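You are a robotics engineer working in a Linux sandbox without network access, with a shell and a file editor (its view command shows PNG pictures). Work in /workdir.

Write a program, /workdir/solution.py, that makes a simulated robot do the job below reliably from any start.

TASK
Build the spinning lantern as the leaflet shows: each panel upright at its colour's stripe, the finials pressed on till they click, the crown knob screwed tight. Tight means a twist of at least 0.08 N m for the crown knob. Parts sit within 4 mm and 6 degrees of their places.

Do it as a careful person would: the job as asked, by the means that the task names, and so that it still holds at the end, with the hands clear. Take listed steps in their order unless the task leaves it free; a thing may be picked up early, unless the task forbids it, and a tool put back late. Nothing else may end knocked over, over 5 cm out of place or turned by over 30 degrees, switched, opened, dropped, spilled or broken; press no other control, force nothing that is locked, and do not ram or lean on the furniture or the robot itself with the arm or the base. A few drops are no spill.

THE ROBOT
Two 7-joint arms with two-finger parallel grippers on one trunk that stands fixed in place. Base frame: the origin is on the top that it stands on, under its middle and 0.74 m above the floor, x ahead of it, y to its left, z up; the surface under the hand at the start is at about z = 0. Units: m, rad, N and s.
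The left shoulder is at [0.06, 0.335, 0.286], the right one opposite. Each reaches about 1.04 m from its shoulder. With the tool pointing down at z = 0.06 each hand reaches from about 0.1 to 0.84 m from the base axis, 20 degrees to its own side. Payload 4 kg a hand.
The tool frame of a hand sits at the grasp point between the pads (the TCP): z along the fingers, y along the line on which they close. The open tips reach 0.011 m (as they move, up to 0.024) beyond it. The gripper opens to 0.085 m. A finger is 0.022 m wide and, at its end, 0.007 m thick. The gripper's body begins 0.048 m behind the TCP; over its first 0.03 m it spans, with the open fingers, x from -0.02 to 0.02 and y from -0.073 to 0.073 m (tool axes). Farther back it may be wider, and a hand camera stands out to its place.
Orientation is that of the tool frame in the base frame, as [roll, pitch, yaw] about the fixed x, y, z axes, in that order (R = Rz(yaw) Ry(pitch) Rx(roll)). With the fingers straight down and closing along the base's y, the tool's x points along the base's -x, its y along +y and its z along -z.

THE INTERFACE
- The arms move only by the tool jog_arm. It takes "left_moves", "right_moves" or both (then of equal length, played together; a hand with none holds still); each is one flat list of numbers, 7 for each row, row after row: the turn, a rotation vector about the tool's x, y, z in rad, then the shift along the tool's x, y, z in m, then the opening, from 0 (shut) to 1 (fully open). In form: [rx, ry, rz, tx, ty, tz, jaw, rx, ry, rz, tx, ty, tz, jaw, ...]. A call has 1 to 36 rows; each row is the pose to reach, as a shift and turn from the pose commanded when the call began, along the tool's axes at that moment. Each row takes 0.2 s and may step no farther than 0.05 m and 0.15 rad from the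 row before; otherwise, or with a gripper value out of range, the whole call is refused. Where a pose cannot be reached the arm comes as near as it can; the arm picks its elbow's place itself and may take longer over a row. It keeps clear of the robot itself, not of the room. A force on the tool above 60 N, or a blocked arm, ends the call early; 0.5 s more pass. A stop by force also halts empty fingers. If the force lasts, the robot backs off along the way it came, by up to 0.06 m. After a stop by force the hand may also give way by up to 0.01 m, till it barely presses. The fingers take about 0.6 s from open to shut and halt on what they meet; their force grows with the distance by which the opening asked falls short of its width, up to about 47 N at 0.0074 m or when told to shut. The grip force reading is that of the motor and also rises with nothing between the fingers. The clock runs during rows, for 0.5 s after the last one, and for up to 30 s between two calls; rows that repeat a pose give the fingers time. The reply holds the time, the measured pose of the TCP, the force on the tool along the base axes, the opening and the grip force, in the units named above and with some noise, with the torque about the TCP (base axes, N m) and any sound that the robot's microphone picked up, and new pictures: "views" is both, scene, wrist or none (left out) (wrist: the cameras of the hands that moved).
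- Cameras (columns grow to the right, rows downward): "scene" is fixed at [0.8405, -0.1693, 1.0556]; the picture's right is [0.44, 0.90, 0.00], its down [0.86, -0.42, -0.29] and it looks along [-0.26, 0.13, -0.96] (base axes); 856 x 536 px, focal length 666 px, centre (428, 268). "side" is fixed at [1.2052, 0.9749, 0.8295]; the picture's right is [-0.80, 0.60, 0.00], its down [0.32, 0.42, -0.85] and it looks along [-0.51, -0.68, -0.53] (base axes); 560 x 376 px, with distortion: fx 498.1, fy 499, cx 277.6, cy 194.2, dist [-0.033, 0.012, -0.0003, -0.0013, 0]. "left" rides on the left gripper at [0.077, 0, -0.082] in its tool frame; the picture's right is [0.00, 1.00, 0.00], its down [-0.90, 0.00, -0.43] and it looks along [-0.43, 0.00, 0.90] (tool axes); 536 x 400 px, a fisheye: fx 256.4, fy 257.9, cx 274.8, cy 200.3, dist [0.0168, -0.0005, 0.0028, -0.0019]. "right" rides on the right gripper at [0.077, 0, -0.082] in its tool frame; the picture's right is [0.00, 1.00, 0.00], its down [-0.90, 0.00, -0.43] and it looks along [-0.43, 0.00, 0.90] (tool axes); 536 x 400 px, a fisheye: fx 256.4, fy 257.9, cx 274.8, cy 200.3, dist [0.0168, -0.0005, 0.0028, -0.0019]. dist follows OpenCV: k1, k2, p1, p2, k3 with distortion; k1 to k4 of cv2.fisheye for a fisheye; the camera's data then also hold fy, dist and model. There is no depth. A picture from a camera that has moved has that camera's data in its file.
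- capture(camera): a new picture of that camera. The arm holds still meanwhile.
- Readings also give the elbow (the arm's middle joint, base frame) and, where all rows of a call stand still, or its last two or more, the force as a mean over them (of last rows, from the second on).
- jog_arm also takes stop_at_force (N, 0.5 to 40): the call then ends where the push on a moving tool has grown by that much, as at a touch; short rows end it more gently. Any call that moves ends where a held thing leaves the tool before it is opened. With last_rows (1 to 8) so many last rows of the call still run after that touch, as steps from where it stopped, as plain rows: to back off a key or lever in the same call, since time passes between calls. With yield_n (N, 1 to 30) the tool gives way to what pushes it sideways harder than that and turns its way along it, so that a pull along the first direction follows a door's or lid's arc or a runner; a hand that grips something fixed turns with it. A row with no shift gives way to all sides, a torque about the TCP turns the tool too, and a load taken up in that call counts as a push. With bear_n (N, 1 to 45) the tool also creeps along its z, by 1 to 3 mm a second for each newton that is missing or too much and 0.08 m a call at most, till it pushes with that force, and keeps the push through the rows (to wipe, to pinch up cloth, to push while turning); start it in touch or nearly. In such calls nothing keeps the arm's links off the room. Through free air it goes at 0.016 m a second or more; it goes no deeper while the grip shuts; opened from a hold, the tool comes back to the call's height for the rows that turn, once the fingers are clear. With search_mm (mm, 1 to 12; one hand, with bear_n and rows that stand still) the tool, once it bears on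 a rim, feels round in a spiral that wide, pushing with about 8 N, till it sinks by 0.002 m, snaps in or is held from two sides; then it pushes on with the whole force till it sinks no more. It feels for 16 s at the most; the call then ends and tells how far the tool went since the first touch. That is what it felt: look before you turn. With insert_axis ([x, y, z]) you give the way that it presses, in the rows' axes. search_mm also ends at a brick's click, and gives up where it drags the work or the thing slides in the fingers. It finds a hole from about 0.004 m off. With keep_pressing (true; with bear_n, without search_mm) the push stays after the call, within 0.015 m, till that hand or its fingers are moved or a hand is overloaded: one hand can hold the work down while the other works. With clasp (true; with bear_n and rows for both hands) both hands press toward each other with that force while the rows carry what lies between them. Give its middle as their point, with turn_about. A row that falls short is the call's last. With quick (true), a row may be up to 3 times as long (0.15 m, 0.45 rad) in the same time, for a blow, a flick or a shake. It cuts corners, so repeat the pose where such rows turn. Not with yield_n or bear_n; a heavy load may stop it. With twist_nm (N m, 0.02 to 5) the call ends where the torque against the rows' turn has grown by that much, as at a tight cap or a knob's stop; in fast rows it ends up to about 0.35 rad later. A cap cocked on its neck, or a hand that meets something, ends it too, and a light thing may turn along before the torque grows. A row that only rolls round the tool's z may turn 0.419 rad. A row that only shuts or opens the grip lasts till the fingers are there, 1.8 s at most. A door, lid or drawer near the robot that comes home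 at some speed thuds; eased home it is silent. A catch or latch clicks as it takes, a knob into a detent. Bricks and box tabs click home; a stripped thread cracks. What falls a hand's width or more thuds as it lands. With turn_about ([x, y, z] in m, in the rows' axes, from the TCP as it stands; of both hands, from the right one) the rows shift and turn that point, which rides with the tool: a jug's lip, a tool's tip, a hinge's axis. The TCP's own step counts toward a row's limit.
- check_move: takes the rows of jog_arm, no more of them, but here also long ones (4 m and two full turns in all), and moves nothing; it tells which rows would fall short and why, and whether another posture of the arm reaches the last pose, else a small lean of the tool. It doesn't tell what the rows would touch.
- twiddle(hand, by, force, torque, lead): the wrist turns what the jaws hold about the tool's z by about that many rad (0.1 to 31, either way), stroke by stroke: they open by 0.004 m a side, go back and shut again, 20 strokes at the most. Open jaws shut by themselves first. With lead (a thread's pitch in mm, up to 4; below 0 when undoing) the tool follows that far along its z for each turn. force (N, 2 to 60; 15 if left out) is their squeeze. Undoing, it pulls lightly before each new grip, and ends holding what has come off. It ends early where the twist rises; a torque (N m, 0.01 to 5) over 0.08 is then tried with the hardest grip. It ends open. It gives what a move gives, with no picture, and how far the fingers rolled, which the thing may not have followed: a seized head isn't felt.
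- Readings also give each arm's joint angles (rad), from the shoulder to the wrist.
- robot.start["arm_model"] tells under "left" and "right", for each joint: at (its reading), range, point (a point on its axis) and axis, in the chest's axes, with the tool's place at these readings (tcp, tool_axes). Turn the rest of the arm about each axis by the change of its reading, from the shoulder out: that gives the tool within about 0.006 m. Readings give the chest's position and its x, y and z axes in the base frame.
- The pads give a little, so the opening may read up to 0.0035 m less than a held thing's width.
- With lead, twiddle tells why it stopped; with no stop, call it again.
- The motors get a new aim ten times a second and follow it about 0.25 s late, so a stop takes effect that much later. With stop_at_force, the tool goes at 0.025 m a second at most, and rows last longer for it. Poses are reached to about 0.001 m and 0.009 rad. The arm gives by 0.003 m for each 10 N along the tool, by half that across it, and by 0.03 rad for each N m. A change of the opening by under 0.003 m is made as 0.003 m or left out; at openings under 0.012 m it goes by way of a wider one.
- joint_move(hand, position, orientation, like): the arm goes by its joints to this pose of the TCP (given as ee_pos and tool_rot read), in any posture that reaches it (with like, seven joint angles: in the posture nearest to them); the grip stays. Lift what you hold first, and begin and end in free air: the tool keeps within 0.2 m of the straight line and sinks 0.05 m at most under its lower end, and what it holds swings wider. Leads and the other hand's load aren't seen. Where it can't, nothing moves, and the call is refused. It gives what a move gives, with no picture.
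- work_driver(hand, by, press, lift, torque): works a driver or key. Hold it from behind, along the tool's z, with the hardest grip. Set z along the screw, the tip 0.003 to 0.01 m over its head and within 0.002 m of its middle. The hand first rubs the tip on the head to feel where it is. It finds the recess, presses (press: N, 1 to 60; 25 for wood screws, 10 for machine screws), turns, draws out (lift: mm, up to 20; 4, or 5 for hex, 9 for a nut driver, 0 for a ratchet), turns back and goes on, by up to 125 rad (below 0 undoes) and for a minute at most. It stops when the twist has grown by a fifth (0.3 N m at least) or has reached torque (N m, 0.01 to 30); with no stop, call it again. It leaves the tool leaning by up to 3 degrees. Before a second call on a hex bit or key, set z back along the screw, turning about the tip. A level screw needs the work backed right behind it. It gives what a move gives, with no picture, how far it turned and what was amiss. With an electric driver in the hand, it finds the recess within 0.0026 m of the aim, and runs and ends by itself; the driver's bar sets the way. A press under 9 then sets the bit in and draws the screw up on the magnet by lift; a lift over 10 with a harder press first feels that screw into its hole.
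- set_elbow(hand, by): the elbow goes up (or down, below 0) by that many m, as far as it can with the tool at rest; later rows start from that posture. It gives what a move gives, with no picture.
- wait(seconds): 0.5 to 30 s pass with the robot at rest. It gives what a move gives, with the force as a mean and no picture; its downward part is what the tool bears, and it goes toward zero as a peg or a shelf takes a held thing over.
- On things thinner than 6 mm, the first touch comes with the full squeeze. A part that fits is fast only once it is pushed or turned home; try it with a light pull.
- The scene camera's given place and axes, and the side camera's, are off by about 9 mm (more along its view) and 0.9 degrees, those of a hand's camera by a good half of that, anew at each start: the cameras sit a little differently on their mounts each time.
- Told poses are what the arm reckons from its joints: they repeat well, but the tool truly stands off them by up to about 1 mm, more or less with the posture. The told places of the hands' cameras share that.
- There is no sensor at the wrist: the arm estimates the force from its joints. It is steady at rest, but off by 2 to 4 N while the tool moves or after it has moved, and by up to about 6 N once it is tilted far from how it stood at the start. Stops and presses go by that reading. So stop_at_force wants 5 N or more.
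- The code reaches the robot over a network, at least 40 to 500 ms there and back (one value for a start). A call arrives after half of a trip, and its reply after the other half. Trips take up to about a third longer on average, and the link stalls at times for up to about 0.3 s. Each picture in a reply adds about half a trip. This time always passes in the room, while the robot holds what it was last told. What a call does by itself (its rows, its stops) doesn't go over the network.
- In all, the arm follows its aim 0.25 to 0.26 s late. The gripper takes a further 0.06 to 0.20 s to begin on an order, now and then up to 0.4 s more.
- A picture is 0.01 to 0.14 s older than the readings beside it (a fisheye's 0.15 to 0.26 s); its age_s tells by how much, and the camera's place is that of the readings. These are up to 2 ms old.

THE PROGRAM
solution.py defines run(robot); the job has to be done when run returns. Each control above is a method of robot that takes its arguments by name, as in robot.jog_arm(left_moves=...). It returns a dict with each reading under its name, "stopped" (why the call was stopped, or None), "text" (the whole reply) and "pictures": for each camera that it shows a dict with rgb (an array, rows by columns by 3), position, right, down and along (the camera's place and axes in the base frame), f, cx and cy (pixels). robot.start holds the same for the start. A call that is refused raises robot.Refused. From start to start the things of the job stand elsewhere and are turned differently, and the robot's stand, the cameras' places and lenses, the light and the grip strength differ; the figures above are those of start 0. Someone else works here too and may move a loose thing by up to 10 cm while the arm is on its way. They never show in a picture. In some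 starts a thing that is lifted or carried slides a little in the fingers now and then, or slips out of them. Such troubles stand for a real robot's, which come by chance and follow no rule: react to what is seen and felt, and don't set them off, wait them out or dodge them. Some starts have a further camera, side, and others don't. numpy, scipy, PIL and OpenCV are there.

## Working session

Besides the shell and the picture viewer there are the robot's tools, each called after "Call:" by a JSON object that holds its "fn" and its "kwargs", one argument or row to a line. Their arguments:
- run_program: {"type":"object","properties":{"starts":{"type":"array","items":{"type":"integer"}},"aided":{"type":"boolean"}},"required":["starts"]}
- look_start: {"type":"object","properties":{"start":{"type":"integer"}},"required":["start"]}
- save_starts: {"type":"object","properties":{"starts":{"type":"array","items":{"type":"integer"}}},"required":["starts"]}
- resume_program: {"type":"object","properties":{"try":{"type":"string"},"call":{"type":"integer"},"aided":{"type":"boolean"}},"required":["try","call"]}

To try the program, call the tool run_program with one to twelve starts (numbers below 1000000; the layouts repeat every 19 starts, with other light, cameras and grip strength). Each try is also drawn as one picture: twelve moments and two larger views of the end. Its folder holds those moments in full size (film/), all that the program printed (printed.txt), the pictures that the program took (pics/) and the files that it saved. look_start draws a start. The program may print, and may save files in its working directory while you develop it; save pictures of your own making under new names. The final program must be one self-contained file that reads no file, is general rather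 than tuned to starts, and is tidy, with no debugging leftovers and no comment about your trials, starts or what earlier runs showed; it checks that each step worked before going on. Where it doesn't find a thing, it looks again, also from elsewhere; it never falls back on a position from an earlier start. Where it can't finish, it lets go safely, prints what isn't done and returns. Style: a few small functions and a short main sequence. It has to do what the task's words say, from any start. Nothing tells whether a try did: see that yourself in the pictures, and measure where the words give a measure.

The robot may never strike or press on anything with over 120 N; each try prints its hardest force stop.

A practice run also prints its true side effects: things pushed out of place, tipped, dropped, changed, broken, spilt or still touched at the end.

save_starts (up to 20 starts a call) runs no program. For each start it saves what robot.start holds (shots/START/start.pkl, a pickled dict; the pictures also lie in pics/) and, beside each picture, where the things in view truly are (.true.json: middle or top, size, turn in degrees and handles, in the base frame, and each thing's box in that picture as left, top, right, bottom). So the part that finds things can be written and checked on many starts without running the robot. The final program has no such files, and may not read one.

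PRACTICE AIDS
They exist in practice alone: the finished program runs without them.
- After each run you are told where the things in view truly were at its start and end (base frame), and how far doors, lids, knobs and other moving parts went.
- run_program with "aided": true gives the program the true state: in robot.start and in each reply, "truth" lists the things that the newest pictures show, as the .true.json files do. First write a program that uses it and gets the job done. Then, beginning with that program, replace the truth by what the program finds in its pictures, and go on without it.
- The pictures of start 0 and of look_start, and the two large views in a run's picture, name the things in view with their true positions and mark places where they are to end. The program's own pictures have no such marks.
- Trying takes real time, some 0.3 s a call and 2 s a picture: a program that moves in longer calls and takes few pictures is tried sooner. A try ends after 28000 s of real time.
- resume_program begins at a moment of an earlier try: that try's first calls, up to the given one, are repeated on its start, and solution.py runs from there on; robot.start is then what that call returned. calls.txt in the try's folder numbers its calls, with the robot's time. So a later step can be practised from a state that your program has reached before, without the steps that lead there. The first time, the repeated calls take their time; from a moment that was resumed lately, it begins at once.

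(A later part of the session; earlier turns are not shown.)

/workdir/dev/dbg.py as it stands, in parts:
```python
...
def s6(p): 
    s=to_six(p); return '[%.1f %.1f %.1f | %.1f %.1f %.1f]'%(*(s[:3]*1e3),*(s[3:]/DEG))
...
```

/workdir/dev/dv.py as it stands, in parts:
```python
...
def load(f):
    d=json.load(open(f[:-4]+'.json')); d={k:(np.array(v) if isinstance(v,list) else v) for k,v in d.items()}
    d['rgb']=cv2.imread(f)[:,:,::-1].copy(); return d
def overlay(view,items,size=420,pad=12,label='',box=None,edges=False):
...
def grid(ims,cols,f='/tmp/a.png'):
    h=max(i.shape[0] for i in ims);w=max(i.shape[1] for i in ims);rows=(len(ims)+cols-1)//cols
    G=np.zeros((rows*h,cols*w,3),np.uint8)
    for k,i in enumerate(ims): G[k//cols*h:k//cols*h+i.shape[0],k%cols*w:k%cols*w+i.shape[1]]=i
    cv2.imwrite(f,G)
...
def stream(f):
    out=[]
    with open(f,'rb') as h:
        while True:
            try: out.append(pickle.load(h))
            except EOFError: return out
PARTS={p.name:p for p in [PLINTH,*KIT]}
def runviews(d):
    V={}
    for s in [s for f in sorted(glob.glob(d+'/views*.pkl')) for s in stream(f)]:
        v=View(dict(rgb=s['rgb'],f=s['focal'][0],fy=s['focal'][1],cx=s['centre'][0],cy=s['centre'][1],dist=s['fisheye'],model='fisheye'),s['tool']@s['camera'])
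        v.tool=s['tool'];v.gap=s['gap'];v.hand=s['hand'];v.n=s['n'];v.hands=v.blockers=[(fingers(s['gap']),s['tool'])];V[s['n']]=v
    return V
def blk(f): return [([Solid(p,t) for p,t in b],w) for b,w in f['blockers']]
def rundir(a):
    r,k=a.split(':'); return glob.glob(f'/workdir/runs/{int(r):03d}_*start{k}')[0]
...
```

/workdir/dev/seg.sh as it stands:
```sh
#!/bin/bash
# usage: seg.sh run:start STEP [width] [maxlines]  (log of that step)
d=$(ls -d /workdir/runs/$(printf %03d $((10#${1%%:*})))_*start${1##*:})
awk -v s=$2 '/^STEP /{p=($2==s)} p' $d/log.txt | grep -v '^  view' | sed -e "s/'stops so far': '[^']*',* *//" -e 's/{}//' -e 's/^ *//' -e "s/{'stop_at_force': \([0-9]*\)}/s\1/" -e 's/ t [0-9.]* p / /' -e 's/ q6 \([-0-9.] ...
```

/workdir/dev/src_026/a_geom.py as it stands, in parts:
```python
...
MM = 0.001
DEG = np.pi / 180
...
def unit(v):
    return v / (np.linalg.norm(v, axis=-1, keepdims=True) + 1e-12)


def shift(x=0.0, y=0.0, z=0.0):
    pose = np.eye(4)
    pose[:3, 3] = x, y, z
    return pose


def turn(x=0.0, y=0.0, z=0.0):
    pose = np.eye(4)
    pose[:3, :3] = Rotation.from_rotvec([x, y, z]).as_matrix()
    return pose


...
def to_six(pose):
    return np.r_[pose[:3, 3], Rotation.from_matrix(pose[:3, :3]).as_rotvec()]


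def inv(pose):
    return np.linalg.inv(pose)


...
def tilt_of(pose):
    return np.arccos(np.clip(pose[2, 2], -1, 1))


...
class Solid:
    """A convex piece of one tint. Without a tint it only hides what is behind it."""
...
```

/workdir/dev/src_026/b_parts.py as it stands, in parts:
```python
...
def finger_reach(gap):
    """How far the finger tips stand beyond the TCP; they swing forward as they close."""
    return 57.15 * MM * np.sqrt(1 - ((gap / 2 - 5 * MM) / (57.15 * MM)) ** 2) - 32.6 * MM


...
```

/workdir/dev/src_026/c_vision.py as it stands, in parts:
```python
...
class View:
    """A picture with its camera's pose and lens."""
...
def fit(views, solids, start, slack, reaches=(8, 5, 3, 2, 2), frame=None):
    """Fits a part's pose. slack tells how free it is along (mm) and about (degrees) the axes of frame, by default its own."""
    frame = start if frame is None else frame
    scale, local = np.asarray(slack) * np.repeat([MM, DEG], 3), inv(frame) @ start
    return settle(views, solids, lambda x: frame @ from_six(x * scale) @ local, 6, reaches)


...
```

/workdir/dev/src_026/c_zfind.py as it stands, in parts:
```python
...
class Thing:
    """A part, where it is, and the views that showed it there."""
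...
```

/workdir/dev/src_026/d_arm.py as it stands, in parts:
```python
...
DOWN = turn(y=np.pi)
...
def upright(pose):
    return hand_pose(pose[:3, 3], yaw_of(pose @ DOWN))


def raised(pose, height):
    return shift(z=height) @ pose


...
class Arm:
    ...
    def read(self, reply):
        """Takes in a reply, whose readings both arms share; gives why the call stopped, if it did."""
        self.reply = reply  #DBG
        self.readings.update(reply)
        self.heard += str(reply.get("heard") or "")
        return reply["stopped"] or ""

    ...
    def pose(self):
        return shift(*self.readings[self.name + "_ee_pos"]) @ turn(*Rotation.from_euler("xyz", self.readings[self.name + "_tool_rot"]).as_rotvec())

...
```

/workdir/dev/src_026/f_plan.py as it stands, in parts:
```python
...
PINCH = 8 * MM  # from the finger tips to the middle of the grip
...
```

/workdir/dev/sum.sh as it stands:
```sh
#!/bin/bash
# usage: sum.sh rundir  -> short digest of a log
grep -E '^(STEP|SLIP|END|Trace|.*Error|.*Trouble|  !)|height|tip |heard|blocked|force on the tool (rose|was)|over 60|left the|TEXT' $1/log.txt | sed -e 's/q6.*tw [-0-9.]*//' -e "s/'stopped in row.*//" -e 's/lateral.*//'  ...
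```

View /tmp/a.png

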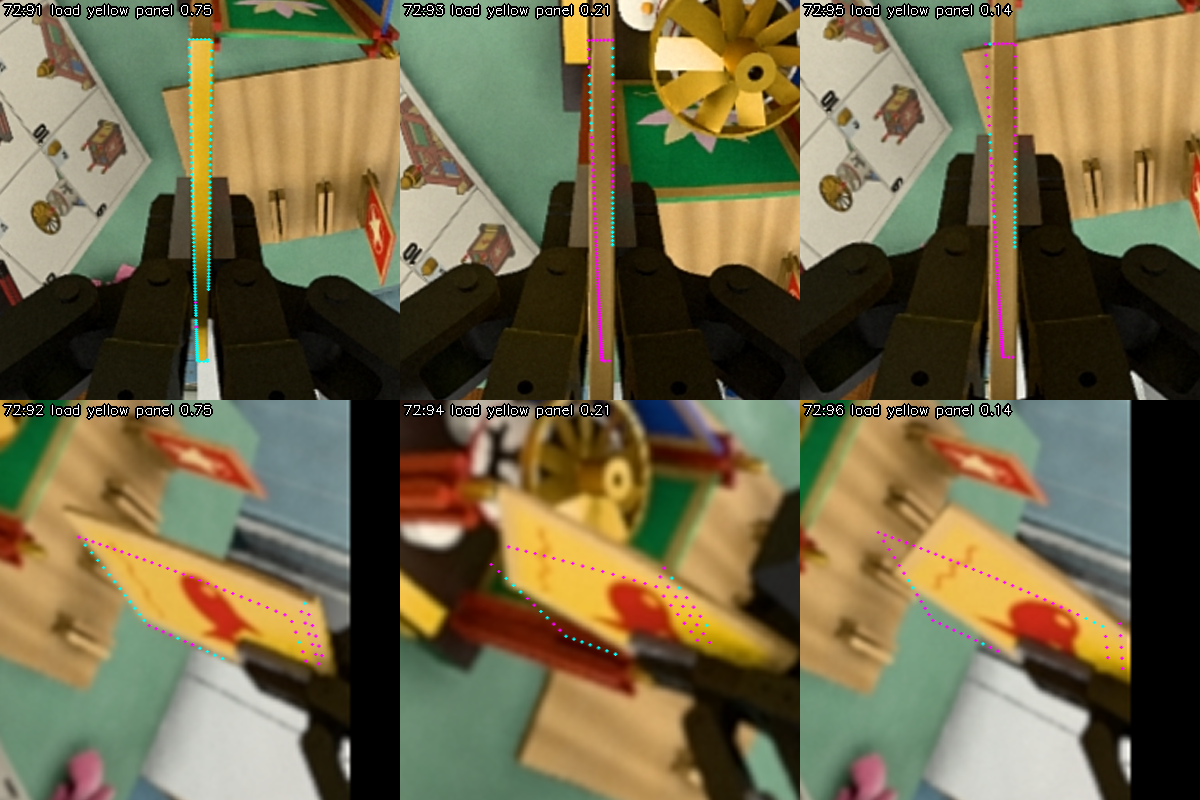

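```bash
cd /workdir; cat dev/ld.py | head -70; cat dev/digest.sh
```

```text
import os,glob as _g
for f in sorted(_g.glob('/workdir/src/*.py'))+['/workdir/dev/dv.py']:
    exec(compile(open(f).read(),f,'exec'))
#!/bin/bash
# usage: digest.sh RUN [width]
for r in /workdir/runs/$(printf %03d $((10#$1)))_*; do echo "== $(basename $r) $(cat $r/printed.txt | tr '\n' ' ')"; /workdir/dev/sum.sh $r ${2:-150} | grep -vE '^STEP [0-9]+ [a-z ]+ #[0-9]+ \|   height -?[0-2]\.[0-9] ( \|   tip at -?[01]\.[0-9])?$' | grep -vE '^$|^END' | sed -e 's/ *TEXT fingers rolled: \([0-9.]*\) | strokes: [0-9]*/ roll \1/' -e 's/| stopped: the twist at the wrist rose to the torque asked for/TIGHT/' -e 's/ \[[-0-9., ]*\]$//' | awk '/^ +roll/{printf "%s",$0;next}{printf "\n%s",$0}'; echo; done
```

```bash
cd /workdir; cat dev/dv.py
```

```text
# offline helpers; exec'd after the src parts
import json,glob,pickle,sys
def load(f):
    d=json.load(open(f[:-4]+'.json')); d={k:(np.array(v) if isinstance(v,list) else v) for k,v in d.items()}
    d['rgb']=cv2.imread(f)[:,:,::-1].copy(); return d
def overlay(view,items,size=420,pad=12,label='',box=None,edges=False):
    outs=[outline(view,s,p) for s,p in items]
    allp=np.vstack([o[2] for o in outs]+([view.project(p[:3,3])[None] for s,p in items] if not sum(len(o[2]) for o in outs) else []))
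    lo,hi=(allp.min(0)-pad,allp.max(0)+pad) if box is None else (np.array(box[:2]),np.array(box[2:]))
    c=(lo+hi)/2; sc=size/max(hi-lo)
    M=np.array([[sc,0,size/2-sc*c[0]],[0,sc,size/2-sc*c[1]]])
    im=cv2.warpAffine(view.rgb.astype(np.uint8)[:,:,::-1],M,(size,size),flags=cv2.INTER_CUBIC)
    for o in outs:
        if not len(o[2]): continue
        off,w=find_edges(view,o[1],o[2],o[3],2)
        for p,e,ww in zip(o[2],off,w):
            q=(p*sc+M[:,2]); cv2.circle(im,(int(q[0]*16),int(q[1]*16)),16,(255,255,0) if ww>.4 and abs(e)<1 else (255,0,255),-1,cv2.LINE_AA,4)
    cv2.putText(im,label,(3,14),0,0.45,(0,0,0),3);cv2.putText(im,label,(3,14),0,0.45,(255,255,255),1)
    return im
def grid(ims,cols,f='/tmp/a.png'):
    h=max(i.shape[0] for i in ims);w=max(i.shape[1] for i in ims);rows=(len(ims)+cols-1)//cols
    G=np.zeros((rows*h,cols*w,3),np.uint8)
    for k,i in enumerate(ims): G[k//cols*h:k//cols*h+i.shape[0],k%cols*w:k%cols*w+i.shape[1]]=i
    cv2.imwrite(f,G)
def plane(view,o,ex,ey,w,h,res,g=0.005):
    u=np.arange(-w,w,res); v=np.arange(h,-h,-res)
    P=o+u[None,:,None]*ex+v[:,None,None]*ey
    im=view.colours(view.project(P)).astype(np.uint8)[:,:,::-1].copy()
    for k in range(-int(w/g),int(w/g)+1):
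        for j in range(-int(h/g),int(h/g)+1):
            x,y=int(round((k*g+w)/res)),int(round((h-j*g)/res))
            cv2.circle(im,(x,y),1 if (k%2 or j%2) else 2,(255,255,0) if k and j else (255,0,255),-1)
    return im
def s6(p): 
    s=to_six(p); return '[%.1f %.1f %.1f | %.2f %.2f %.2f]'%(*(s[:3]*1e3),*(s[3:]/DEG))
def A(*a): return np.array(a,float)
np.set_printoptions(precision=3,suppress=True,linewidth=200)
def told(p):
    return shift(*p['position'])@turn(*Rotation.from_matrix(np.array([p['right'],p['down'],p['along']]).T).as_rotvec())
CORR0={'left':from_six(np.r_[A(.243,-.7,1.26)*1e-3,A(.397,.127,.043)*DEG]),'right':from_six(np.r_[A(-1.543,5.927,11.44)*1e-3,A(-.36,-.318,.443)*DEG])}
def V0(f):
    p=load('/workdir/runs/'+f+'.png'); return View(p,told(p)@CORR0[f.split('_')[-1]])
def VS(s): return View(s['pic'],s['pose']@MOUNT@CORR0[s['hand']])
def tune(fn,par,groups,free=None,its=(4,3,2,2),prior=1.5):
    """groups: [views,pose,slack]"""
    from scipy.spatial import cKDTree
    names=free or list(par); p0=np.array([par[k] for k in names],float); p=p0.copy()
    mk=lambda p: fn(**{**par,**dict(zip(names,p))})
    xs=[np.zeros(6) for g in groups]
    for g in groups:
        g[0]=[v for v in g[0] if len(outline(v,mk(p),g[1])[0])>30]
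        g.append(fit(g[0],mk(p),g[1],g[2]).pose); g[2]=np.asarray(g[2])*np.repeat([MM,DEG],3)
    for g,x in zip(groups,xs): x[:]=to_six(inv(g[1])@g[3])/g[2]
    for reach in its:
        M=mk(p);E=[]
        for gi,g in enumerate(groups):
            for v in g[0]:
                pts,ti,px,n=outline(v,M,g[1]@from_six(xs[gi]*g[2])); off,w=find_edges(v,ti,px,n,reach); E.append((gi,v,px+off[:,None]*n,w,px,n))
        def res(z):
            M=mk(z[:len(p)]);o=[]
            for gi,v,goal,w,px0,n0 in E:
                g=groups[gi]; pts,ti,px,n=outline(v,M,g[1]@from_six(z[len(p)+6*gi:len(p)+6*gi+6]*g[2]))
                d,j=cKDTree(np.c_[px,n*3]).query(np.c_[px0,n0*3]); o.append(np.sum((px[j]-goal)*n[j],1)*(d<2.5))
            return np.concatenate(o)
        z=np.r_[p,np.concatenate(xs)]; w=np.concatenate([e[3] for e in E]); r=res(z)
        hs=np.r_[np.full(len(p),.15),np.concatenate([np.minimum(1,np.array([2e-4]*3+[3e-3]*3)/g[2]) for g in groups])]
        J=np.array([(res(z+h*a)-res(z-h*a))/2/h for h,a in zip(hs,np.eye(len(z)))]).T
        W=np.r_[np.full(len(p),1/prior**2),np.ones(6*len(groups))]; z0=np.r_[p0,np.zeros(6*len(groups))];st=np.zeros(len(z))
        for sc in(reach,1.5,1,.7,.7):
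            t=w/(1+((r+J@st)/sc)**2)**2
            st=-np.linalg.solve(J.T*t@J+np.diag(W),J.T@(t*r)+W*(z-z0))
        z+=st;p=z[:len(p)];xs=list(z[len(p):].reshape(-1,6))
    print(fn.__name__,{k:round(float(v),2) for k,v in zip(names,p)})
    ims=[]
    for g,x in zip(groups,xs):
        g[3]=g[1]@from_six(x*g[2]); print('   ',s6(g[3]),round(fit(g[0],mk(p),g[3],g[2]/np.repeat([MM,DEG],3),reaches=(2,)).support,2))
        ims+=[overlay(v,[(mk(p),g[3])],size=290) for v in g[0]]
    return ims
def dataset(k):
    d=glob.glob(f'/workdir/runs/00[56]_start{k}')[0]
    S=pickle.load(open(d+'/shots.pkl','rb'))
    for s in S:
        v=View(s['pic'],s['pose']@MOUNT); v.tool=s['pose']; v.blockers=[(fingers(s['gap']),s['pose'])]; s['view']=v
    tr=json.load(open(f'/workdir/shots/{k}/pics/000_scene.true.json'))['things']
    return S,tr
def stream(f):
    out=[]
    with open(f,'rb') as h:
        while True:
            try: out.append(pickle.load(h))
            except EOFError: return out
PARTS={p.name:p for p in [PLINTH,*KIT]}
def runviews(d):
    V={}
    for s in [s for f in sorted(glob.glob(d+'/views*.pkl')) for s in stream(f)]:
        v=View(dict(rgb=s['rgb'],f=s['focal'][0],fy=s['focal'][1],cx=s['centre'][0],cy=s['centre'][1],dist=s['fisheye'],model='fisheye'),s['tool']@s['camera'])
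        v.tool=s['tool'];v.gap=s['gap'];v.hand=s['hand'];v.n=s['n'];v.hands=v.blockers=[(fingers(s['gap']),s['tool'])];V[s['n']]=v
    return V
def blk(f): return [([Solid(p,t) for p,t in b],w) for b,w in f['blockers']]
def rundir(a):
    r,k=a.split(':'); return glob.glob(f'/workdir/runs/{int(r):03d}_*start{k}')[0]
def state(a,step):
    import zlib
    d=pickle.loads(zlib.decompress(open(rundir(a)+'/state%02d.pkz'%step,'rb').read()))
    T=[Thing(PARTS[n],p) for n,p in d['things']]; return T[:d['nloose']],T[d['nloose']:],d
def log(*a): print(*a)
```

```bash
cd /workdir; cat > /tmp/w1.py <<'E'
exec(open('/workdir/dev/ld.py').read())
import time
d=rundir('26:72'); V=runviews(d); F=stream(d+'/fits.pkl'); ims=[]
for n in (91,93,95):
    fs=[f for f in F if f['n'] in (n,n+1) and f['label']=='load']; views=[V[f['n']] for f in fs]
    for v,f in zip(views,fs): v.blockers=blk(f)
    part=PARTS[fs[0]['part']]; pose=fs[0]['start']; tool=V[n].tool
    pads=upright(tool@shift(z=finger_reach(V[n].gap)-PINCH)); R=[]; t=time.time()
    for aside,out,sw in product((0,-.012,.012),(0,-.012,.012,.024),range(-60,61,10)):
        s=pads@shift(aside,0,out)@turn(y=sw*DEG)@inv(pads)@pose
        f=fit(views,part.solids,s,(6,.5,6,1,6,1),(10,7,4,3,2),pads); R.append((f.support,f.count,f.pose,(aside,out,sw)))
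    R.sort(key=lambda r:-r[0]); print(n,time.time()-t)
    for r in R[:6]:
        each=[fit([v],part.solids,r[2],(.01,)*6,(2,)) for v in views]
        print('  %.2f/%d'%r[:2],s6(inv(pads)@r[2]@inv(pose)@pads),r[3],['%.2f/%d'%(e.support,e.count) for e in each])
    ims.append([overlay(v,[(part.solids,R[0][2])],size=400,pad=25,label=str(v.n)) for v in views])
grid([i[k] for k in (0,1) for i in ims],3)
E
python3 /tmp/w1.py
```

```text
91 19.267290353775024
  0.76/223 [-6.2 0.3 2.7 | -0.24 -3.56 -0.25] (-0.012, 0, -10) ['0.97/122', '0.31/67']
  0.75/262 [-4.5 0.5 2.2 | -0.71 -4.16 -0.26] (-0.012, 0.012, -10) ['0.92/172', '0.35/67']
  0.74/261 [-1.4 0.5 1.3 | -0.58 -5.67 -0.31] (-0.012, 0, -20) ['0.89/192', '0.33/69']
  0.74/202 [-4.3 0.3 1.7 | -0.25 -2.21 -0.20] (-0.012, 0, 0) ['0.96/134', '0.31/67']
  0.74/202 [-3.6 0.2 1.3 | -0.09 -1.70 -0.19] (0, 0, 0) ['0.95/138', '0.32/67']
  0.73/196 [-7.5 0.6 5.5 | -1.00 -0.22 -0.16] (-0.012, 0.012, 0) ['0.73/186', '0.39/64']
93 18.856170177459717
  0.74/399 [28.7 0.4 -18.1 | -1.39 -53.33 0.09] (0, 0.012, -60) ['0.76/350', '0.55/48']
  0.74/400 [28.9 0.3 -18.6 | -1.22 -53.70 0.17] (0, 0, -60) ['0.76/253', '0.52/47']
  0.74/400 [28.5 0.3 -18.4 | -1.23 -53.14 0.17] (0, 0, -50) ['0.77/352', '0.50/47']
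  0.73/400 [28.1 0.4 -18.1 | -1.46 -52.53 0.05] (0, 0.012, -50) ['0.75/353', '0.55/48']
  0.73/400 [28.2 0.3 -18.5 | -1.24 -52.67 0.16] (0.012, 0, -40) ['0.76/354', '0.54/47']
  0.73/404 [19.9 0.2 -29.0 | -1.15 -55.84 0.15] (-0.012, 0, -50) ['0.78/256', '0.27/41']
95 19.37226915359497
  0.61/403 [29.7 0.7 -17.6 | -1.46 -53.34 -0.54] (0, 0.012, -60) ['0.59/351', '0.74/52']
  0.61/405 [29.8 0.6 -17.8 | -1.35 -53.14 -0.48] (0, 0, -50) ['0.59/353', '0.72/52']
  0.61/405 [29.8 0.6 -17.9 | -1.34 -53.41 -0.47] (0, 0, -60) ['0.59/353', '0.73/52']
  0.61/408 [31.2 0.6 -15.5 | -1.31 -50.70 -0.45] (0.012, 0.012, -50) ['0.61/352', '0.61/54']
  0.60/405 [29.5 0.7 -17.6 | -1.44 -52.83 -0.52] (0, 0.012, -50) ['0.59/353', '0.71/52']
  0.60/303 [21.7 0.6 -29.2 | -1.21 -54.02 -0.46] (-0.012, -0.012, -60) ['0.60/259', '0.54/43']
```

View /tmp/a.png

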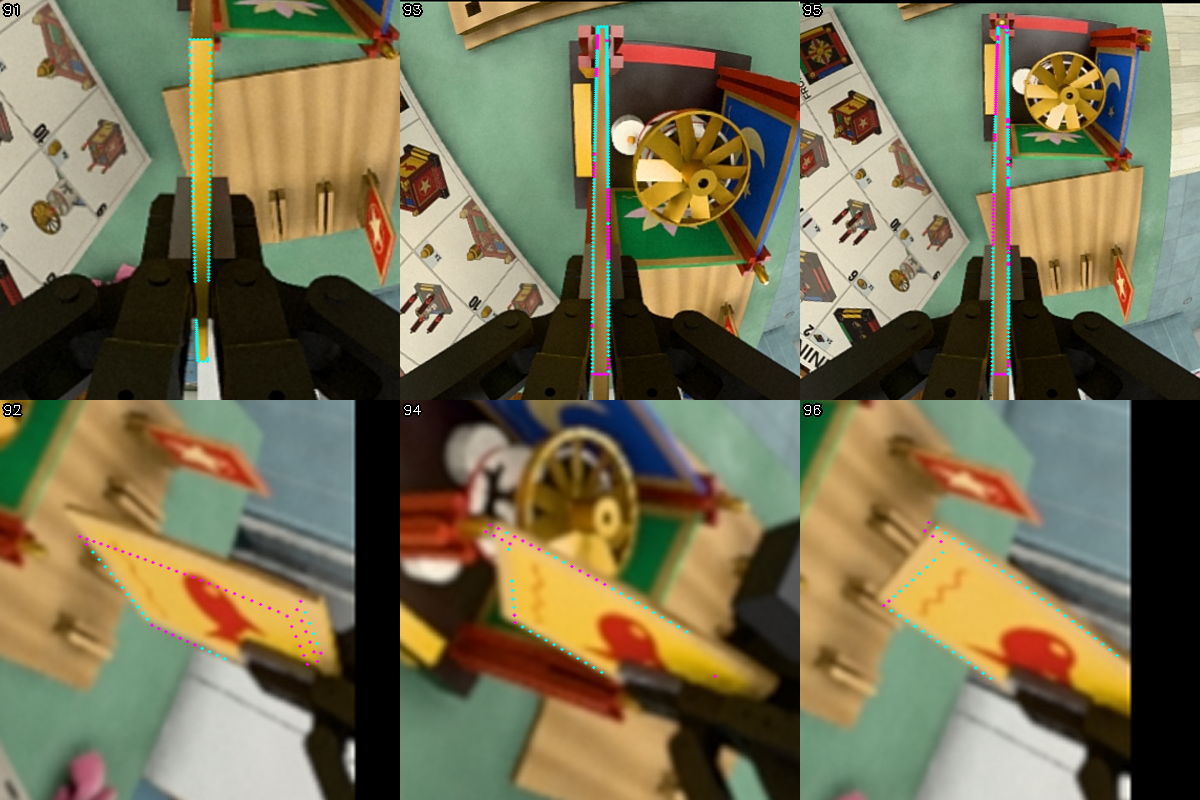

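```bash
cd /workdir; cat > /tmp/w2.py <<'E'
exec(open('/workdir/dev/ld.py').read())
d=rundir('26:72'); V=runviews(d); F=stream(d+'/fits.pkl'); ims=[]
n=91
fs=[f for f in F if f['n'] in (n,n+1) and f['label']=='load']; views=[V[f['n']] for f in fs]
for v,f in zip(views,fs): v.blockers=blk(f)
part=PARTS[fs[0]['part']]; pose=fs[0]['start']; tool=V[n].tool
lan=[f for f in F if f['n'] in (n,n+1) and f['label']=='lantern']; views[1].pose=lan[0]['pose']@inv(lan[1]['pose'])@views[1].pose
pads=upright(tool@shift(z=finger_reach(V[n].gap)-PINCH)); R=[]
for aside,out,sw in product((0,-.012,.012),(0,-.012,.012,.024),range(-30,31,10)):
    s=pads@shift(aside,0,out)@turn(y=sw*DEG)@inv(pads)@pose
    f=fit(views[1:],part.solids,s,(6,.5,6,1,6,1),(10,7,4,3,2),pads); R.append((f.support,f.count,f.pose,(aside,out,sw)))
R.sort(key=lambda r:-r[0])
for r in R[:6]:
    each=[fit([v],part.solids,r[2],(.01,)*6,(2,)) for v in views]
    b=fit(views,part.solids,r[2],(6,.5,6,1,6,1),(4,3,2,2),pads)
    print('  %.2f/%d'%r[:2],s6(inv(pads)@r[2]@inv(pose)@pads),r[3],['%.2f/%d'%(e.support,e.count) for e in each],'both %.2f'%b.support,s6(inv(pads)@b.pose@inv(pose)@pads))
ims=[overlay(v,[(part.solids,R[0][2])],size=500,pad=25,label=str(v.n)) for v in views]
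ims+=[cv2.resize(v.rgb.astype(np.uint8)[:,:,::-1],(500,373)) for v in views]
grid(ims,2)
E
python3 /tmp/w2.py
```

```text
  0.52/75 [11.2 -0.2 1.0 | 1.13 2.86 -0.19] (0.012, 0, 10) ['0.35/151', '0.52/75'] both 0.64 [12.0 -0.5 0.8 | 1.16 2.70 -0.01]
  0.52/73 [10.5 -0.2 1.7 | 1.15 3.55 0.07] (0.012, 0.012, 10) ['0.23/142', '0.52/73'] both 0.65 [12.0 -0.6 0.8 | 1.21 2.76 0.01]
  0.52/74 [5.5 -0.1 1.3 | 0.90 1.53 1.66] (0, 0.012, 0) ['0.14/181', '0.51/73'] both 0.48 [8.7 -0.7 1.1 | 2.44 2.31 1.28]
  0.50/75 [11.8 -0.1 0.3 | 0.99 2.18 -0.39] (0.012, -0.012, 10) ['0.56/158', '0.50/75'] both 0.63 [11.9 -0.5 0.9 | 1.09 2.63 -0.05]
  0.50/73 [4.8 -0.1 0.0 | 1.53 -0.55 1.52] (0, 0, 0) ['0.18/178', '0.52/73'] both 0.47 [8.1 -0.7 1.5 | 2.46 2.92 1.40]
  0.50/67 [-2.6 -0.2 1.6 | 0.82 1.99 0.95] (-0.012, 0.012, 0) ['0.22/211', '0.47/66'] both 0.70 [1.7 -0.6 -1.0 | 1.44 -0.96 -0.10]
```

View /tmp/a.png

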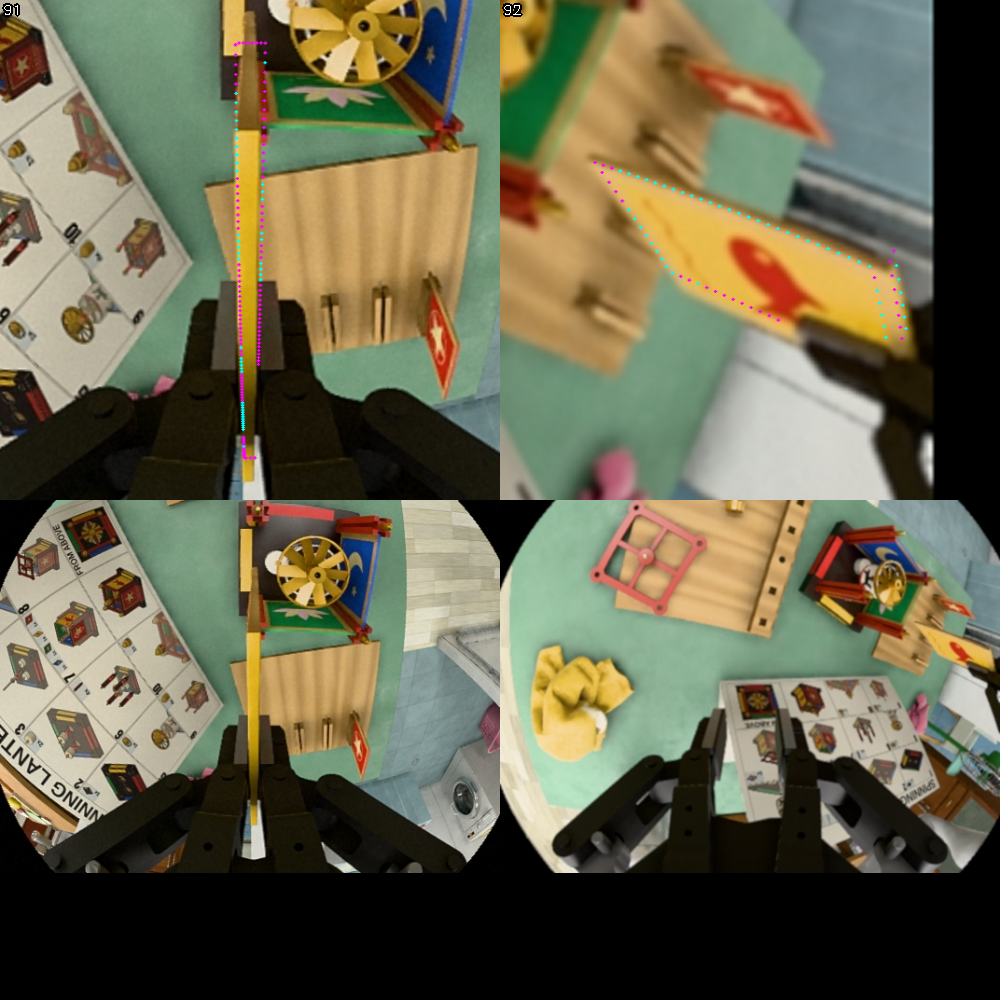

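```bash
cd /workdir; cat > /tmp/w3.py <<'E'
exec(open('/workdir/dev/ld.py').read())
D=[]
for d in sorted(glob.glob('/workdir/runs/02[56]_*')):
    V=runviews(d); F=stream(d+'/fits.pkl'); seen=set()
    for f in F:
        if f['label']=='load' and 'panel' in f['part'] and f['part'] not in seen:
            seen.add(f['part']); n=f['n']
            fs=[g for g in F if g['n'] in (n,n+1) and g['label']=='load']; views=[V[g['n']] for g in fs]
            if len(views)<2: continue
            for v,g in zip(views,fs): v.blockers=blk(g)
            lan=[g for g in F if g['n'] in (n,n+1) and g['label']=='lantern']
            if lan[1]['support']>.4: views[1].pose=lan[0]['pose']@inv(lan[1]['pose'])@views[1].pose
            part=PARTS[f['part']]; pose=f['start']; pads=upright(V[n].tool@shift(z=finger_reach(V[n].gap)-PINCH))
            mid=Thing(part,f['pose']).middle; w=views[1].pose; ray=unit(mid-w[:3,3])
            each=[fit([v],part.solids,f['pose'],(.01,)*6,(2,)) for v in views]
            c=to_six(inv(pads)@f['pose']@inv(pose)@pads)*np.repeat([1e3,1/DEG],3)
            D.append(dict(name=d[-11:]+f['part'][0],views=views,part=f['part'],start=pose,pose=f['pose'],pads=pads,tool=V[n].tool))
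            print(d[-2:],f['part'][0],views[0].hand[0],'off %2.0f face %.2f dist %3.0f lean %2.0f'%(np.arccos(ray@w[:3,2])/DEG,abs(ray@f['pose'][:3,0]),1e3*np.linalg.norm(mid-w[:3,3]),tilt_of(V[n].tool@DOWN)/DEG),' '.join('%.2f/%d'%(e.support,e.count) for e in each),'x %.1f z %.1f sw %.1f'%(c[0],c[2],c[4]))
for e in D:
    for v in e['views']: v.rgb=v.rgb.astype(np.uint8); v.blockers=[([(s.points,s.tint) for s in b],w) for b,w in v.blockers]; v.hands=[]
    e['views']=[v.__dict__ for v in e['views']]
pickle.dump(D,open('/tmp/panels.pkl','wb'))
E
python3 /tmp/w3.py > /tmp/w3.txt; sort -k9 -n /tmp/w3.txt | awk '{print}' | sort -k7,7n | head -30; echo; awk '{o+=$5;f+=$7;n++}END{print n,o/n,f/n}' /tmp/w3.txt; awk '{print $15}' /tmp/w3.txt | sort -n | tr '\n' ' '
```

```text
89 y r off 49 face 0.26 dist 304 lean  0 0.79/129 0.71/63 x 0.0 z 0.1 sw -0.1
72 y r off 48 face 0.27 dist 349 lean 10 0.95/135 0.35/67 x -3.8 z 1.4 sw -1.8
70 y r off 51 face 0.29 dist 305 lean  0 0.96/183 0.54/55 x -0.3 z 0.4 sw -0.4
64 b r off 48 face 0.37 dist 304 lean 10 0.68/84 0.98/77 x 1.1 z 15.6 sw -0.1
71 b r off 53 face 0.45 dist 312 lean 10 0.75/214 0.99/55 x 0.7 z 0.2 sw -0.1
97 y r off 46 face 0.51 dist 249 lean 30 0.36/178 1.00/90 x -0.1 z 0.7 sw 0.3
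78 y r off 49 face 0.52 dist 249 lean 30 0.94/43 0.99/85 x -0.0 z -0.0 sw -0.1
63 y r off 52 face 0.54 dist 323 lean 10 0.84/282 0.94/60 x 0.5 z 0.7 sw -1.2
69 g r off 55 face 0.55 dist 315 lean 10 0.65/199 1.00/49 x 0.0 z 0.4 sw 0.3
62 g r off 49 face 0.60 dist 254 lean 10 0.63/127 0.83/71 x 1.1 z -1.3 sw -0.2
97 r r off 52 face 0.61 dist 233 lean  0 0.79/180 1.00/73 x 0.4 z 0.3 sw 0.0
77 y r off 51 face 0.62 dist 243 lean  0 0.95/126 0.98/74 x 1.0 z 0.8 sw -0.3
78 r r off 54 face 0.63 dist 234 lean  0 0.79/121 1.00/68 x 0.1 z 0.2 sw -0.6
78 g r off 56 face 0.64 dist 234 lean  0 0.90/144 0.99/63 x -0.0 z -0.4 sw -0.9
77 b r off 49 face 0.65 dist 281 lean 10 0.80/101 1.00/78 x 0.6 z 0.5 sw 0.4
96 b r off 49 face 0.65 dist 277 lean 10 0.52/99 1.00/79 x 0.0 z 0.3 sw -0.1
96 g l off 47 face 0.66 dist 237 lean 20 0.76/107 1.00/86 x -0.1 z 1.0 sw 0.6
77 g l off 50 face 0.67 dist 237 lean 20 0.74/109 1.00/81 x 0.9 z 0.5 sw 0.3
93 g r off 54 face 0.69 dist 295 lean 10 0.68/186 0.99/60 x 0.3 z 0.6 sw 0.1
72 b r off 48 face 0.70 dist 258 lean 10 0.88/123 0.97/84 x -1.5 z -0.2 sw 0.2
78 b r off 55 face 0.70 dist 288 lean 10 0.89/115 1.00/56 x 0.4 z -0.1 sw 0.0
61 y r off 51 face 0.71 dist 314 lean 10 0.84/125 0.95/79 x -1.9 z 23.4 sw -0.1
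64 y r off 48 face 0.71 dist 289 lean 10 0.67/112 0.97/82 x -0.3 z 0.3 sw 0.3
89 b r off 49 face 0.71 dist 253 lean 20 0.79/146 0.97/83 x -0.3 z 0.6 sw 0.6
97 b r off 54 face 0.71 dist 287 lean 10 0.78/238 1.00/63 x -0.0 z 0.4 sw 0.2
60 g r off 50 face 0.72 dist 267 lean  0 0.83/173 1.00/70 x -0.5 z 0.4 sw -0.4
63 b r off 49 face 0.73 dist 261 lean 20 0.95/231 0.99/83 x 0.3 z 1.2 sw 0.4
66 r r off 55 face 0.73 dist 286 lean 10 0.68/131 0.99/58 x -0.7 z 0.9 sw -0.1
74 g r off 56 face 0.73 dist 302 lean 10 0.62/168 0.96/53 x 0.8 z -0.4 sw 0.0
69 r r off 51 face 0.74 dist 255 lean 20 0.91/86 1.00/78 x 0.7 z -0.3 sw 0.1

95 51.2105 0.792842
-3.8 -1.9 -1.8 -1.6 -1.5 -0.9 -0.9 -0.8 -0.8 -0.7 -0.7 -0.7 -0.6 -0.6 -0.5 -0.5 -0.4 -0.4 -0.3 -0.3 -0.3 -0.3 -0.3 -0.2 -0.2 -0.2 -0.2 -0.2 -0.1 -0.1 -0.1 -0.1 -0.1 -0.1 -0.1 -0.0 -0.0 -0.0 -0.0 -0.0 0.0 0.0 0.0 0.0 0.0 0.0 0.0 0.0 0.1 0.1 0.1 0.1 0.1 0.1 0.2 0.2 0.2 0.2 0.2 0.2 0.2 0.3 0.3 0.3 0.3 0.3 0.3 0.4 0.4 0.4 0.4 0.4 0.4 0.5 0.5 0.5 0.5 0.5 0.5 0.6 0.6 0.7 0.7 0.7 0.7 0.7 0.8 0.8 0.9 0.9 0.9 1.0 1.1 1.1 1.8 
```

```bash
cd /workdir; cat > /tmp/w4.py <<'E'
exec(open('/workdir/dev/ld.py').read())
D=pickle.load(open('/tmp/panels.pkl','rb'))
for e in D:
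    vs=[]
    for dct in e['views']:
        v=View.__new__(View); v.__dict__=dct; v.rgb=v.rgb.astype(np.float32); v.blockers=[([Solid(p,t) for p,t in b],w) for b,w in v.blockers]; vs.append(v)
    e['views']=vs
def ch(e,p): return (to_six(inv(e['pads'])@p@inv(e['start'])@e['pads'])*np.repeat([1e3,1/DEG],3))
for label,slack,sel in (('both 1.5',(1.5,.4,2,.4,2,.4),slice(0,2)),('both .6',(.6,.4,2,.4,2,.4),slice(0,2)),('both .3',(.3,.4,2,.4,2,.4),slice(0,2)),('watch .6',(.6,.4,2,.4,2,.4),slice(1,2))):
    C=[]
    for e in D:
        part=PARTS[e['part']]; z=ch(e,e['pose'])[2]; s=raised(e['start'],-6*MM*round(max(0,z)/6)); slack=np.array(slack)
        f=fit(e['views'][sel],part.solids,s,1.4*slack,(6,4,3),e['pads']); f=fit(e['views'][sel],part.solids,f.pose,slack,(3,2,2),e['pads'])
        c=ch(e,f.pose); foot=(f.pose[:3,3]-e['start'][:3,3])@e['pads'][:3,0]*1e3; C.append(np.r_[c[[0,2,4]],foot,f.support])
    C=np.array(C); i=[e['name'] for e in D].index('026_start72y'); calm=np.abs(C[:,1])<1.8
    print(label,'sd',C[calm].std(0),'72:',C[i],'worst foot',[(D[k]['name'][-3:],C[k].round(1).tolist()) for k in np.argsort(-np.abs(C[:,3]))[:5]])
E
python3 /tmp/w4.py
cat > /tmp/w5.py <<'E'
exec(open('/workdir/dev/ld.py').read())
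import collections
S=collections.defaultdict(list)
for d in sorted(glob.glob('/workdir/runs/02[56]_*')):
    V=runviews(d); F=stream(d+'/fits.pkl'); L=[f for f in F if f['label']=='load']
    for f,g in zip(L,L[1:]):
        if g['n']==f['n']+1 and V[g['n']].hand!=V[f['n']].hand and 'panel' not in f['part']:
            v=V[g['n']]; v.blockers=blk(g); lan=[h for h in F if h['n'] in (f['n'],g['n']) and h['label']=='lantern']
            if min(h['support'] for h in lan)>.4: v.pose=lan[0]['pose']@inv(lan[1]['pose'])@v.pose
            e=fit([v],PARTS[f['part']].solids,f['pose'],(.01,)*6,(2,)); S[f['part']].append((round(e.support,2),e.count,round(f['support'],2),d[-2:],f['n']))
for k,l in S.items(): print(k,len(l),sorted(l)[:6],'lowest both',sorted(x[2] for x in l)[:5])
E
python3 /tmp/w5.py
```

```text
both 1.5 sd [0.669 0.487 0.497 1.055 0.091] 72: [-3.785  1.407 -1.829 -6.072  0.751] worst foot [('64g', [0.9, 4.4, -8.0, -9.1, 0.8]), ('72y', [-3.8, 1.4, -1.8, -6.1, 0.8]), ('74b', [0.7, 2.2, -4.9, -5.5, 0.8]), ('73r', [-1.6, -0.0, -0.8, -2.6, 0.9]), ('66g', [-0.9, 0.3, -1.1, -2.3, 0.8])]
both .6 sd [0.541 0.458 0.446 0.855 0.091] 72: [-1.686  0.37  -0.291 -2.05   0.722] worst foot [('64g', [0.5, 4.4, -7.6, -8.9, 0.8]), ('74b', [0.7, 2.2, -4.9, -5.5, 0.8]), ('73r', [-1.6, 0.0, -0.8, -2.6, 0.9]), ('66g', [-0.9, 0.3, -1.1, -2.3, 0.8]), ('61y', [-1.6, 23.2, -0.4, -2.1, 0.9])]
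both .3 sd [0.45  0.457 0.464 0.798 0.091] 72: [-0.335 -0.602  0.6    0.41   0.712] worst foot [('64g', [-0.1, 4.6, -7.0, -8.7, 0.8]), ('74b', [0.7, 2.2, -4.9, -5.5, 0.8]), ('73r', [-1.5, 0.2, -0.7, -2.3, 0.9]), ('66g', [-0.9, 0.3, -1.1, -2.3, 0.8]), ('61y', [-1.2, 22.8, -0.9, -2.3, 0.9])]
watch .6 sd [0.536 0.434 0.419 0.683 0.063] 72: [-0.09  -0.148  0.647  0.717  0.505] worst foot [('64g', [0.5, 4.5, -7.6, -8.9, 1.0]), ('74b', [0.5, 2.2, -4.7, -5.5, 1.0]), ('73r', [-1.7, 0.0, -0.6, -2.5, 1.0]), ('61y', [-1.8, 23.3, -0.1, -1.8, 0.9]), ('66y', [-0.6, -0.6, -1.0, -1.8, 1.0])]
spindle 24 [(0.53, 50, 0.63, '96', 26), (0.54, 53, 0.71, '64', 26), (0.57, 51, 0.66, '74', 26), (0.57, 55, 0.63, '77', 26), (0.59, 54, 0.66, '72', 26), (0.67, 52, 0.75, '70', 26)] lowest both [0.63, 0.63, 0.66, 0.66, 0.67]
drum 56 [(0.05, 334, 0.76, '64', 42), (0.05, 352, 0.77, '72', 42), (0.06, 70, 0.67, '72', 44), (0.06, 333, 0.76, '64', 38), (0.06, 336, 0.8, '64', 34), (0.07, 349, 0.75, '72', 34)] lowest both [0.67, 0.67, 0.67, 0.67, 0.67]
vane wheel 24 [(0.65, 48, 0.67, '67', 36), (0.75, 45, 0.74, '63', 36), (0.76, 49, 0.74, '61', 36), (0.78, 50, 0.71, '96', 36), (0.8, 47, 0.74, '78', 38), (0.81, 48, 0.75, '62', 40)] lowest both [0.67, 0.68, 0.71, 0.71, 0.73]
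post 108 [(0.0, 0, 0.7, '93', 41), (0.0, 0, 0.8, '74', 51), (0.0, 0, 0.81, '75', 46), (0.0, 0, 0.82, '93', 51), (0.0, 0, 0.83, '68', 42), (0.0, 0, 0.83, '68', 47)] lowest both [0.53, 0.53, 0.53, 0.59, 0.59]
roof frame 23 [(0.63, 282, 0.7, '66', 82), (0.66, 276, 0.74, '63', 86), (0.7, 304, 0.78, '78', 84), (0.75, 290, 0.73, '77', 82), (0.77, 270, 0.69, '67', 94), (0.78, 274, 0.8, '68', 83)] lowest both [0.68, 0.69, 0.69, 0.7, 0.72]
```

```bash
cd /workdir; cat > /tmp/w5.py <<'E'
exec(open('/workdir/dev/ld.py').read())
import collections
S=collections.defaultdict(list)
for d in sorted(glob.glob('/workdir/runs/02[56]_*')):
    V=runviews(d); F=stream(d+'/fits.pkl'); L=[f for f in F if f['label']=='load']
    for f,g in zip(L,L[1:]):
        if g['n']==f['n']+1 and np.allclose(f['pose'],g['pose']) and f['part'] in('post','spindle','drum'):
            v=V[g['n']]; v.blockers=blk(g); lan=[h for h in F if h['n'] in (f['n'],g['n']) and h['label']=='lantern']
            if min(h['support'] for h in lan)>.4: v.pose=lan[0]['pose']@inv(lan[1]['pose'])@v.pose
            part=PARTS[f['part']]; e=fit([v],part.solids,f['pose'],(.01,)*6,(2,)); ray=unit(Thing(part,f['pose']).middle-v.pose[:3,3])
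            S[f['part']].append((e.count,round(e.support,2),d[-2:],g['n'],round(np.arccos(ray@v.pose[:3,2])/DEG),round(abs(ray@V[f['n']].tool[:3,1]),2)))
for k,l in S.items(): print(k,len(l),'counts',[x[0] for x in sorted(l)][::3],'\n  ',[tuple(map(str,x)) for x in sorted(l)[:10]],'\n  off',np.percentile([x[4] for x in l],(0,50,90,100)),'low sup',sorted(x[1] for x in l if x[0]>20)[:6])
E
python3 /tmp/w5.py | tr -d "'"; dev/seg.sh 26:67 5 150 70 | grep -v '^[lr] #' | head -40
```

```text
spindle 24 counts [44, 49, 50, 50, 51, 52, 54, 54] 
   [(44, 0.79, 62, 27, 46, 0.55), (48, 0.7, 65, 27, 47, 0.61), (48, 0.83, 75, 27, 50, 0.54), (49, 0.72, 69, 27, 50, 0.56), (49, 0.8, 60, 27, 48, 0.68), (49, 0.84, 66, 27, 50, 0.66), (50, 0.53, 96, 27, 50, 0.61), (50, 0.71, 73, 27, 50, 0.58), (50, 0.75, 78, 29, 49, 0.6), (50, 0.76, 97, 27, 50, 0.62)] 
  off [46. 50. 53. 54.] low sup [0.53, 0.54, 0.57, 0.57, 0.59, 0.67]
drum 40 counts [50, 51, 56, 62, 63, 72, 76, 79, 80, 82, 83, 85, 87, 102] 
   [(50, 0.37, 72, 34, 35, 0.75), (50, 0.37, 72, 42, 36, 0.77), (50, 0.37, 72, 50, 36, 0.76), (51, 0.34, 72, 38, 36, 0.76), (51, 0.35, 72, 46, 35, 0.76), (53, 0.58, 64, 34, 37, 0.58), (56, 0.43, 64, 38, 37, 0.58), (59, 0.46, 64, 42, 37, 0.58), (62, 0.24, 72, 32, 38, 0.76), (62, 0.24, 72, 48, 38, 0.77)] 
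  off [35. 40. 42. 43.] low sup [0.24, 0.24, 0.24, 0.25, 0.25, 0.27]
post 102 counts [0, 0, 0, 14, 20, 21, 22, 24, 26, 28, 29, 30, 30, 31, 32, 34, 36, 40, 43, 44, 45, 49, 50, 51, 51, 52, 53, 53, 54, 54, 55, 56, 57, 59] 
   [(0, 0.0, 66, 52, 68, 0.81), (0, 0.0, 68, 43, 71, 0.92), (0, 0.0, 68, 48, 69, 0.79), (0, 0.0, 73, 47, 68, 0.75), (0, 0.0, 74, 52, 68, 0.87), (0, 0.0, 75, 47, 67, 0.78), (0, 0.0, 93, 42, 67, 0.73), (0, 0.0, 93, 52, 68, 0.87), (4, 0.63, 60, 42, 68, 0.96), (14, 0.73, 72, 62, 66, 0.67)] 
  off [44. 58. 66. 71.] low sup [0.41, 0.51, 0.55, 0.64, 0.65, 0.68]
STEP 5 post call 142 cpu 43 wall 567
PICK post left cost 0.17 grip [-2.8 0.0 111.9 | 179.3 -0.0 15.7] open 30 own 0.1 hold [-2.8 0.0 111.9 | 179.3 -0.0 15.7] at [608.2 271.8 10.0 | 0.0 -0
fit sight post v40 sup 0.69/77 d [-0.2 0.3 0.0 | 0.0 -0.0 -0.0] at [608.0 272.0 10.0 | 0.0 -0.2 2.7]
fit both post v40 sup 0.75/310 d [0.1 0.2 0.0 | 0.1 -0.1 0.1] at [608.3 272.0 10.0 | 0.1 -0.3 2.8]
fit lantern plinth v41 sup 0.83/233 d [0.7 -0.4 -0.3 | -0.0 -0.0 0.1] at [552.1 106.6 0.0 | -0.0 -0.0 -82.0]
fit lantern plinth v42 sup 0.84/264 d [-0.8 -0.1 -0.1 | -0.0 0.0 -0.0] at [551.9 107.4 -0.1 | -0.0 0.0 -82.0]
fit load post v41 sup 0.63/134 d [-3.0 -0.1 1.2 | -0.0 1.5 -0.0] at [576.6 55.0 153.6 | -0.1 1.4 7.8]
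fit load post v42 sup 0.63/134 d [-3.0 -0.1 1.2 | -0.0 1.5 -0.0] at [576.6 55.0 153.6 | -0.1 1.4 7.8]
in hand change [-0.5 0.0 -1.1 | -0.0 -1.5 0.0] first 0.64
offsets []
height 17.0 lateral [-0.0046 -0.4529]
fit lantern plinth v43 sup 0.95/167 d [-0.3 -0.4 -0.0 | 0.0 -0.0 -0.1] at [551.7 106.9 -0.0 | -0.0 -0.0 -82.1]
fit lantern plinth v44 sup 0.82/229 d [-0.6 0.2 -0.1 | -0.0 0.0 0.0] at [551.8 107.5 -0.1 | -0.0 -0.0 -82.1]
fit load post v43 sup 0.77/152 d [2.3 0.0 -0.7 | -0.1 -1.3 0.1] at [616.6 59.8 26.3 | 0.0 -1.4 7.9]
fit load post v44 sup 0.77/152 d [2.3 0.0 -0.7 | -0.1 -1.3 0.1] at [616.6 59.8 26.3 | 0.0 -1.4 7.9]
in hand change [0.1 -0.2 0.7 | -0.1 1.3 -0.1] first 0.77
! caught; now height 16.2
fit lantern plinth v45 sup 0.83/231 d [0.0 0.3 -0.0 | -0.0 -0.0 -0.1] at [552.0 106.9 -0.0 | -0.0 -0.0 -82.2]
fit lantern plinth v46 sup 0.84/264 d [-0.4 -0.1 -0.1 | -0.0 0.0 0.1] at [551.8 107.3 -0.1 | -0.0 0.0 -82.1]
fit load post v45 sup 0.53/129 d [-3.2 -0.2 -0.5 | -0.0 1.3 -0.0] at [576.3 55.1 152.0 | 0.0 1.2 7.9]
fit load post v46 sup 0.53/129 d [-3.2 -0.2 -0.5 | -0.0 1.3 -0.0] at [576.3 55.1 152.0 | 0.0 1.2 7.9]
in hand change [-1.1 0.2 0.6 | -0.0 -1.3 0.0] first 0.53
offsets []
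height 15.9 lateral [ 0.352  -0.4892]
fit lantern plinth v47 sup 0.95/167 d [0.3 -0.3 0.0 | 0.0 0.0 0.2] at [551.7 106.6 -0.0 | -0.0 -0.0 -82.0]
fit lantern plinth v48 sup 0.81/230 d [-0.6 0.2 -0.0 | 0.0 -0.0 -0.2] at [551.8 107.2 -0.1 | -0.0 -0.0 -82.2]
fit load post v47 sup 0.77/154 d [2.1 0.5 0.9 | 0.2 -0.5 0.1] at [615.8 60.0 26.7 | 0.2 -0.2 8.1]
fit load post v48 sup 0.77/154 d [2.1 0.5 0.9 | 0.2 -0.5 0.1] at [615.8 60.0 26.7 | 0.2 -0.2 8.1]
in hand change [1.3 -0.1 -0.9 | 0.2 0.5 -0.1] first 0.75
! caught; now height 16.7
fit lantern plinth v49 sup 0.81/230 d [-0.1 0.6 0.0 | -0.0 -0.0 0.0] at [552.2 106.7 0.0 | -0.0 -0.0 -81.9]
fit lantern plinth v50 sup 0.83/265 d [-0.5 -0.4 -0.1 | 0.0 0.0 -0.2] at [551.8 107.2 -0.1 | -0.0 -0.0 -82.1]
fit load post v49 sup 0.59/132 d [-2.0 0.2 -1.0 | 0.1 0.7 0.0] at [577.0 54.6 150.7 | -0.0 0.7 8.1]
fit load post v50 sup 0.59/132 d [-2.0 0.2 -1.0 | 0.1 0.7 0.0] at [577.0 54.6 150.7 | -0.0 0.7 8.1]
in hand change [-0.9 0.1 1.0 | 0.1 -0.7 -0.0] first 0.62
offsets []
height 15.5 lateral [ 1.8188 -0.5145]
fit lantern plinth v51 sup 0.97/158 d [-0.2 -0.4 -0.0 | 0.0 -0.0 -0.2] at [551.8 106.8 -0.0 | -0.0 -0.0 -82.1]
fit lantern plinth v52 sup 0.81/232 d [-0.5 0.1 -0.0 | 0.0 0.0 -0.1] at [551.9 107.3 -0.1 | -0.0 -0.0 -82.2]
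fit load post v51 sup 0.77/151 d [0.7 -0.2 1.0 | -0.2 0.1 0.1] at [617.0 59.2 26.6 | -0.2 0.1 8.2]
```

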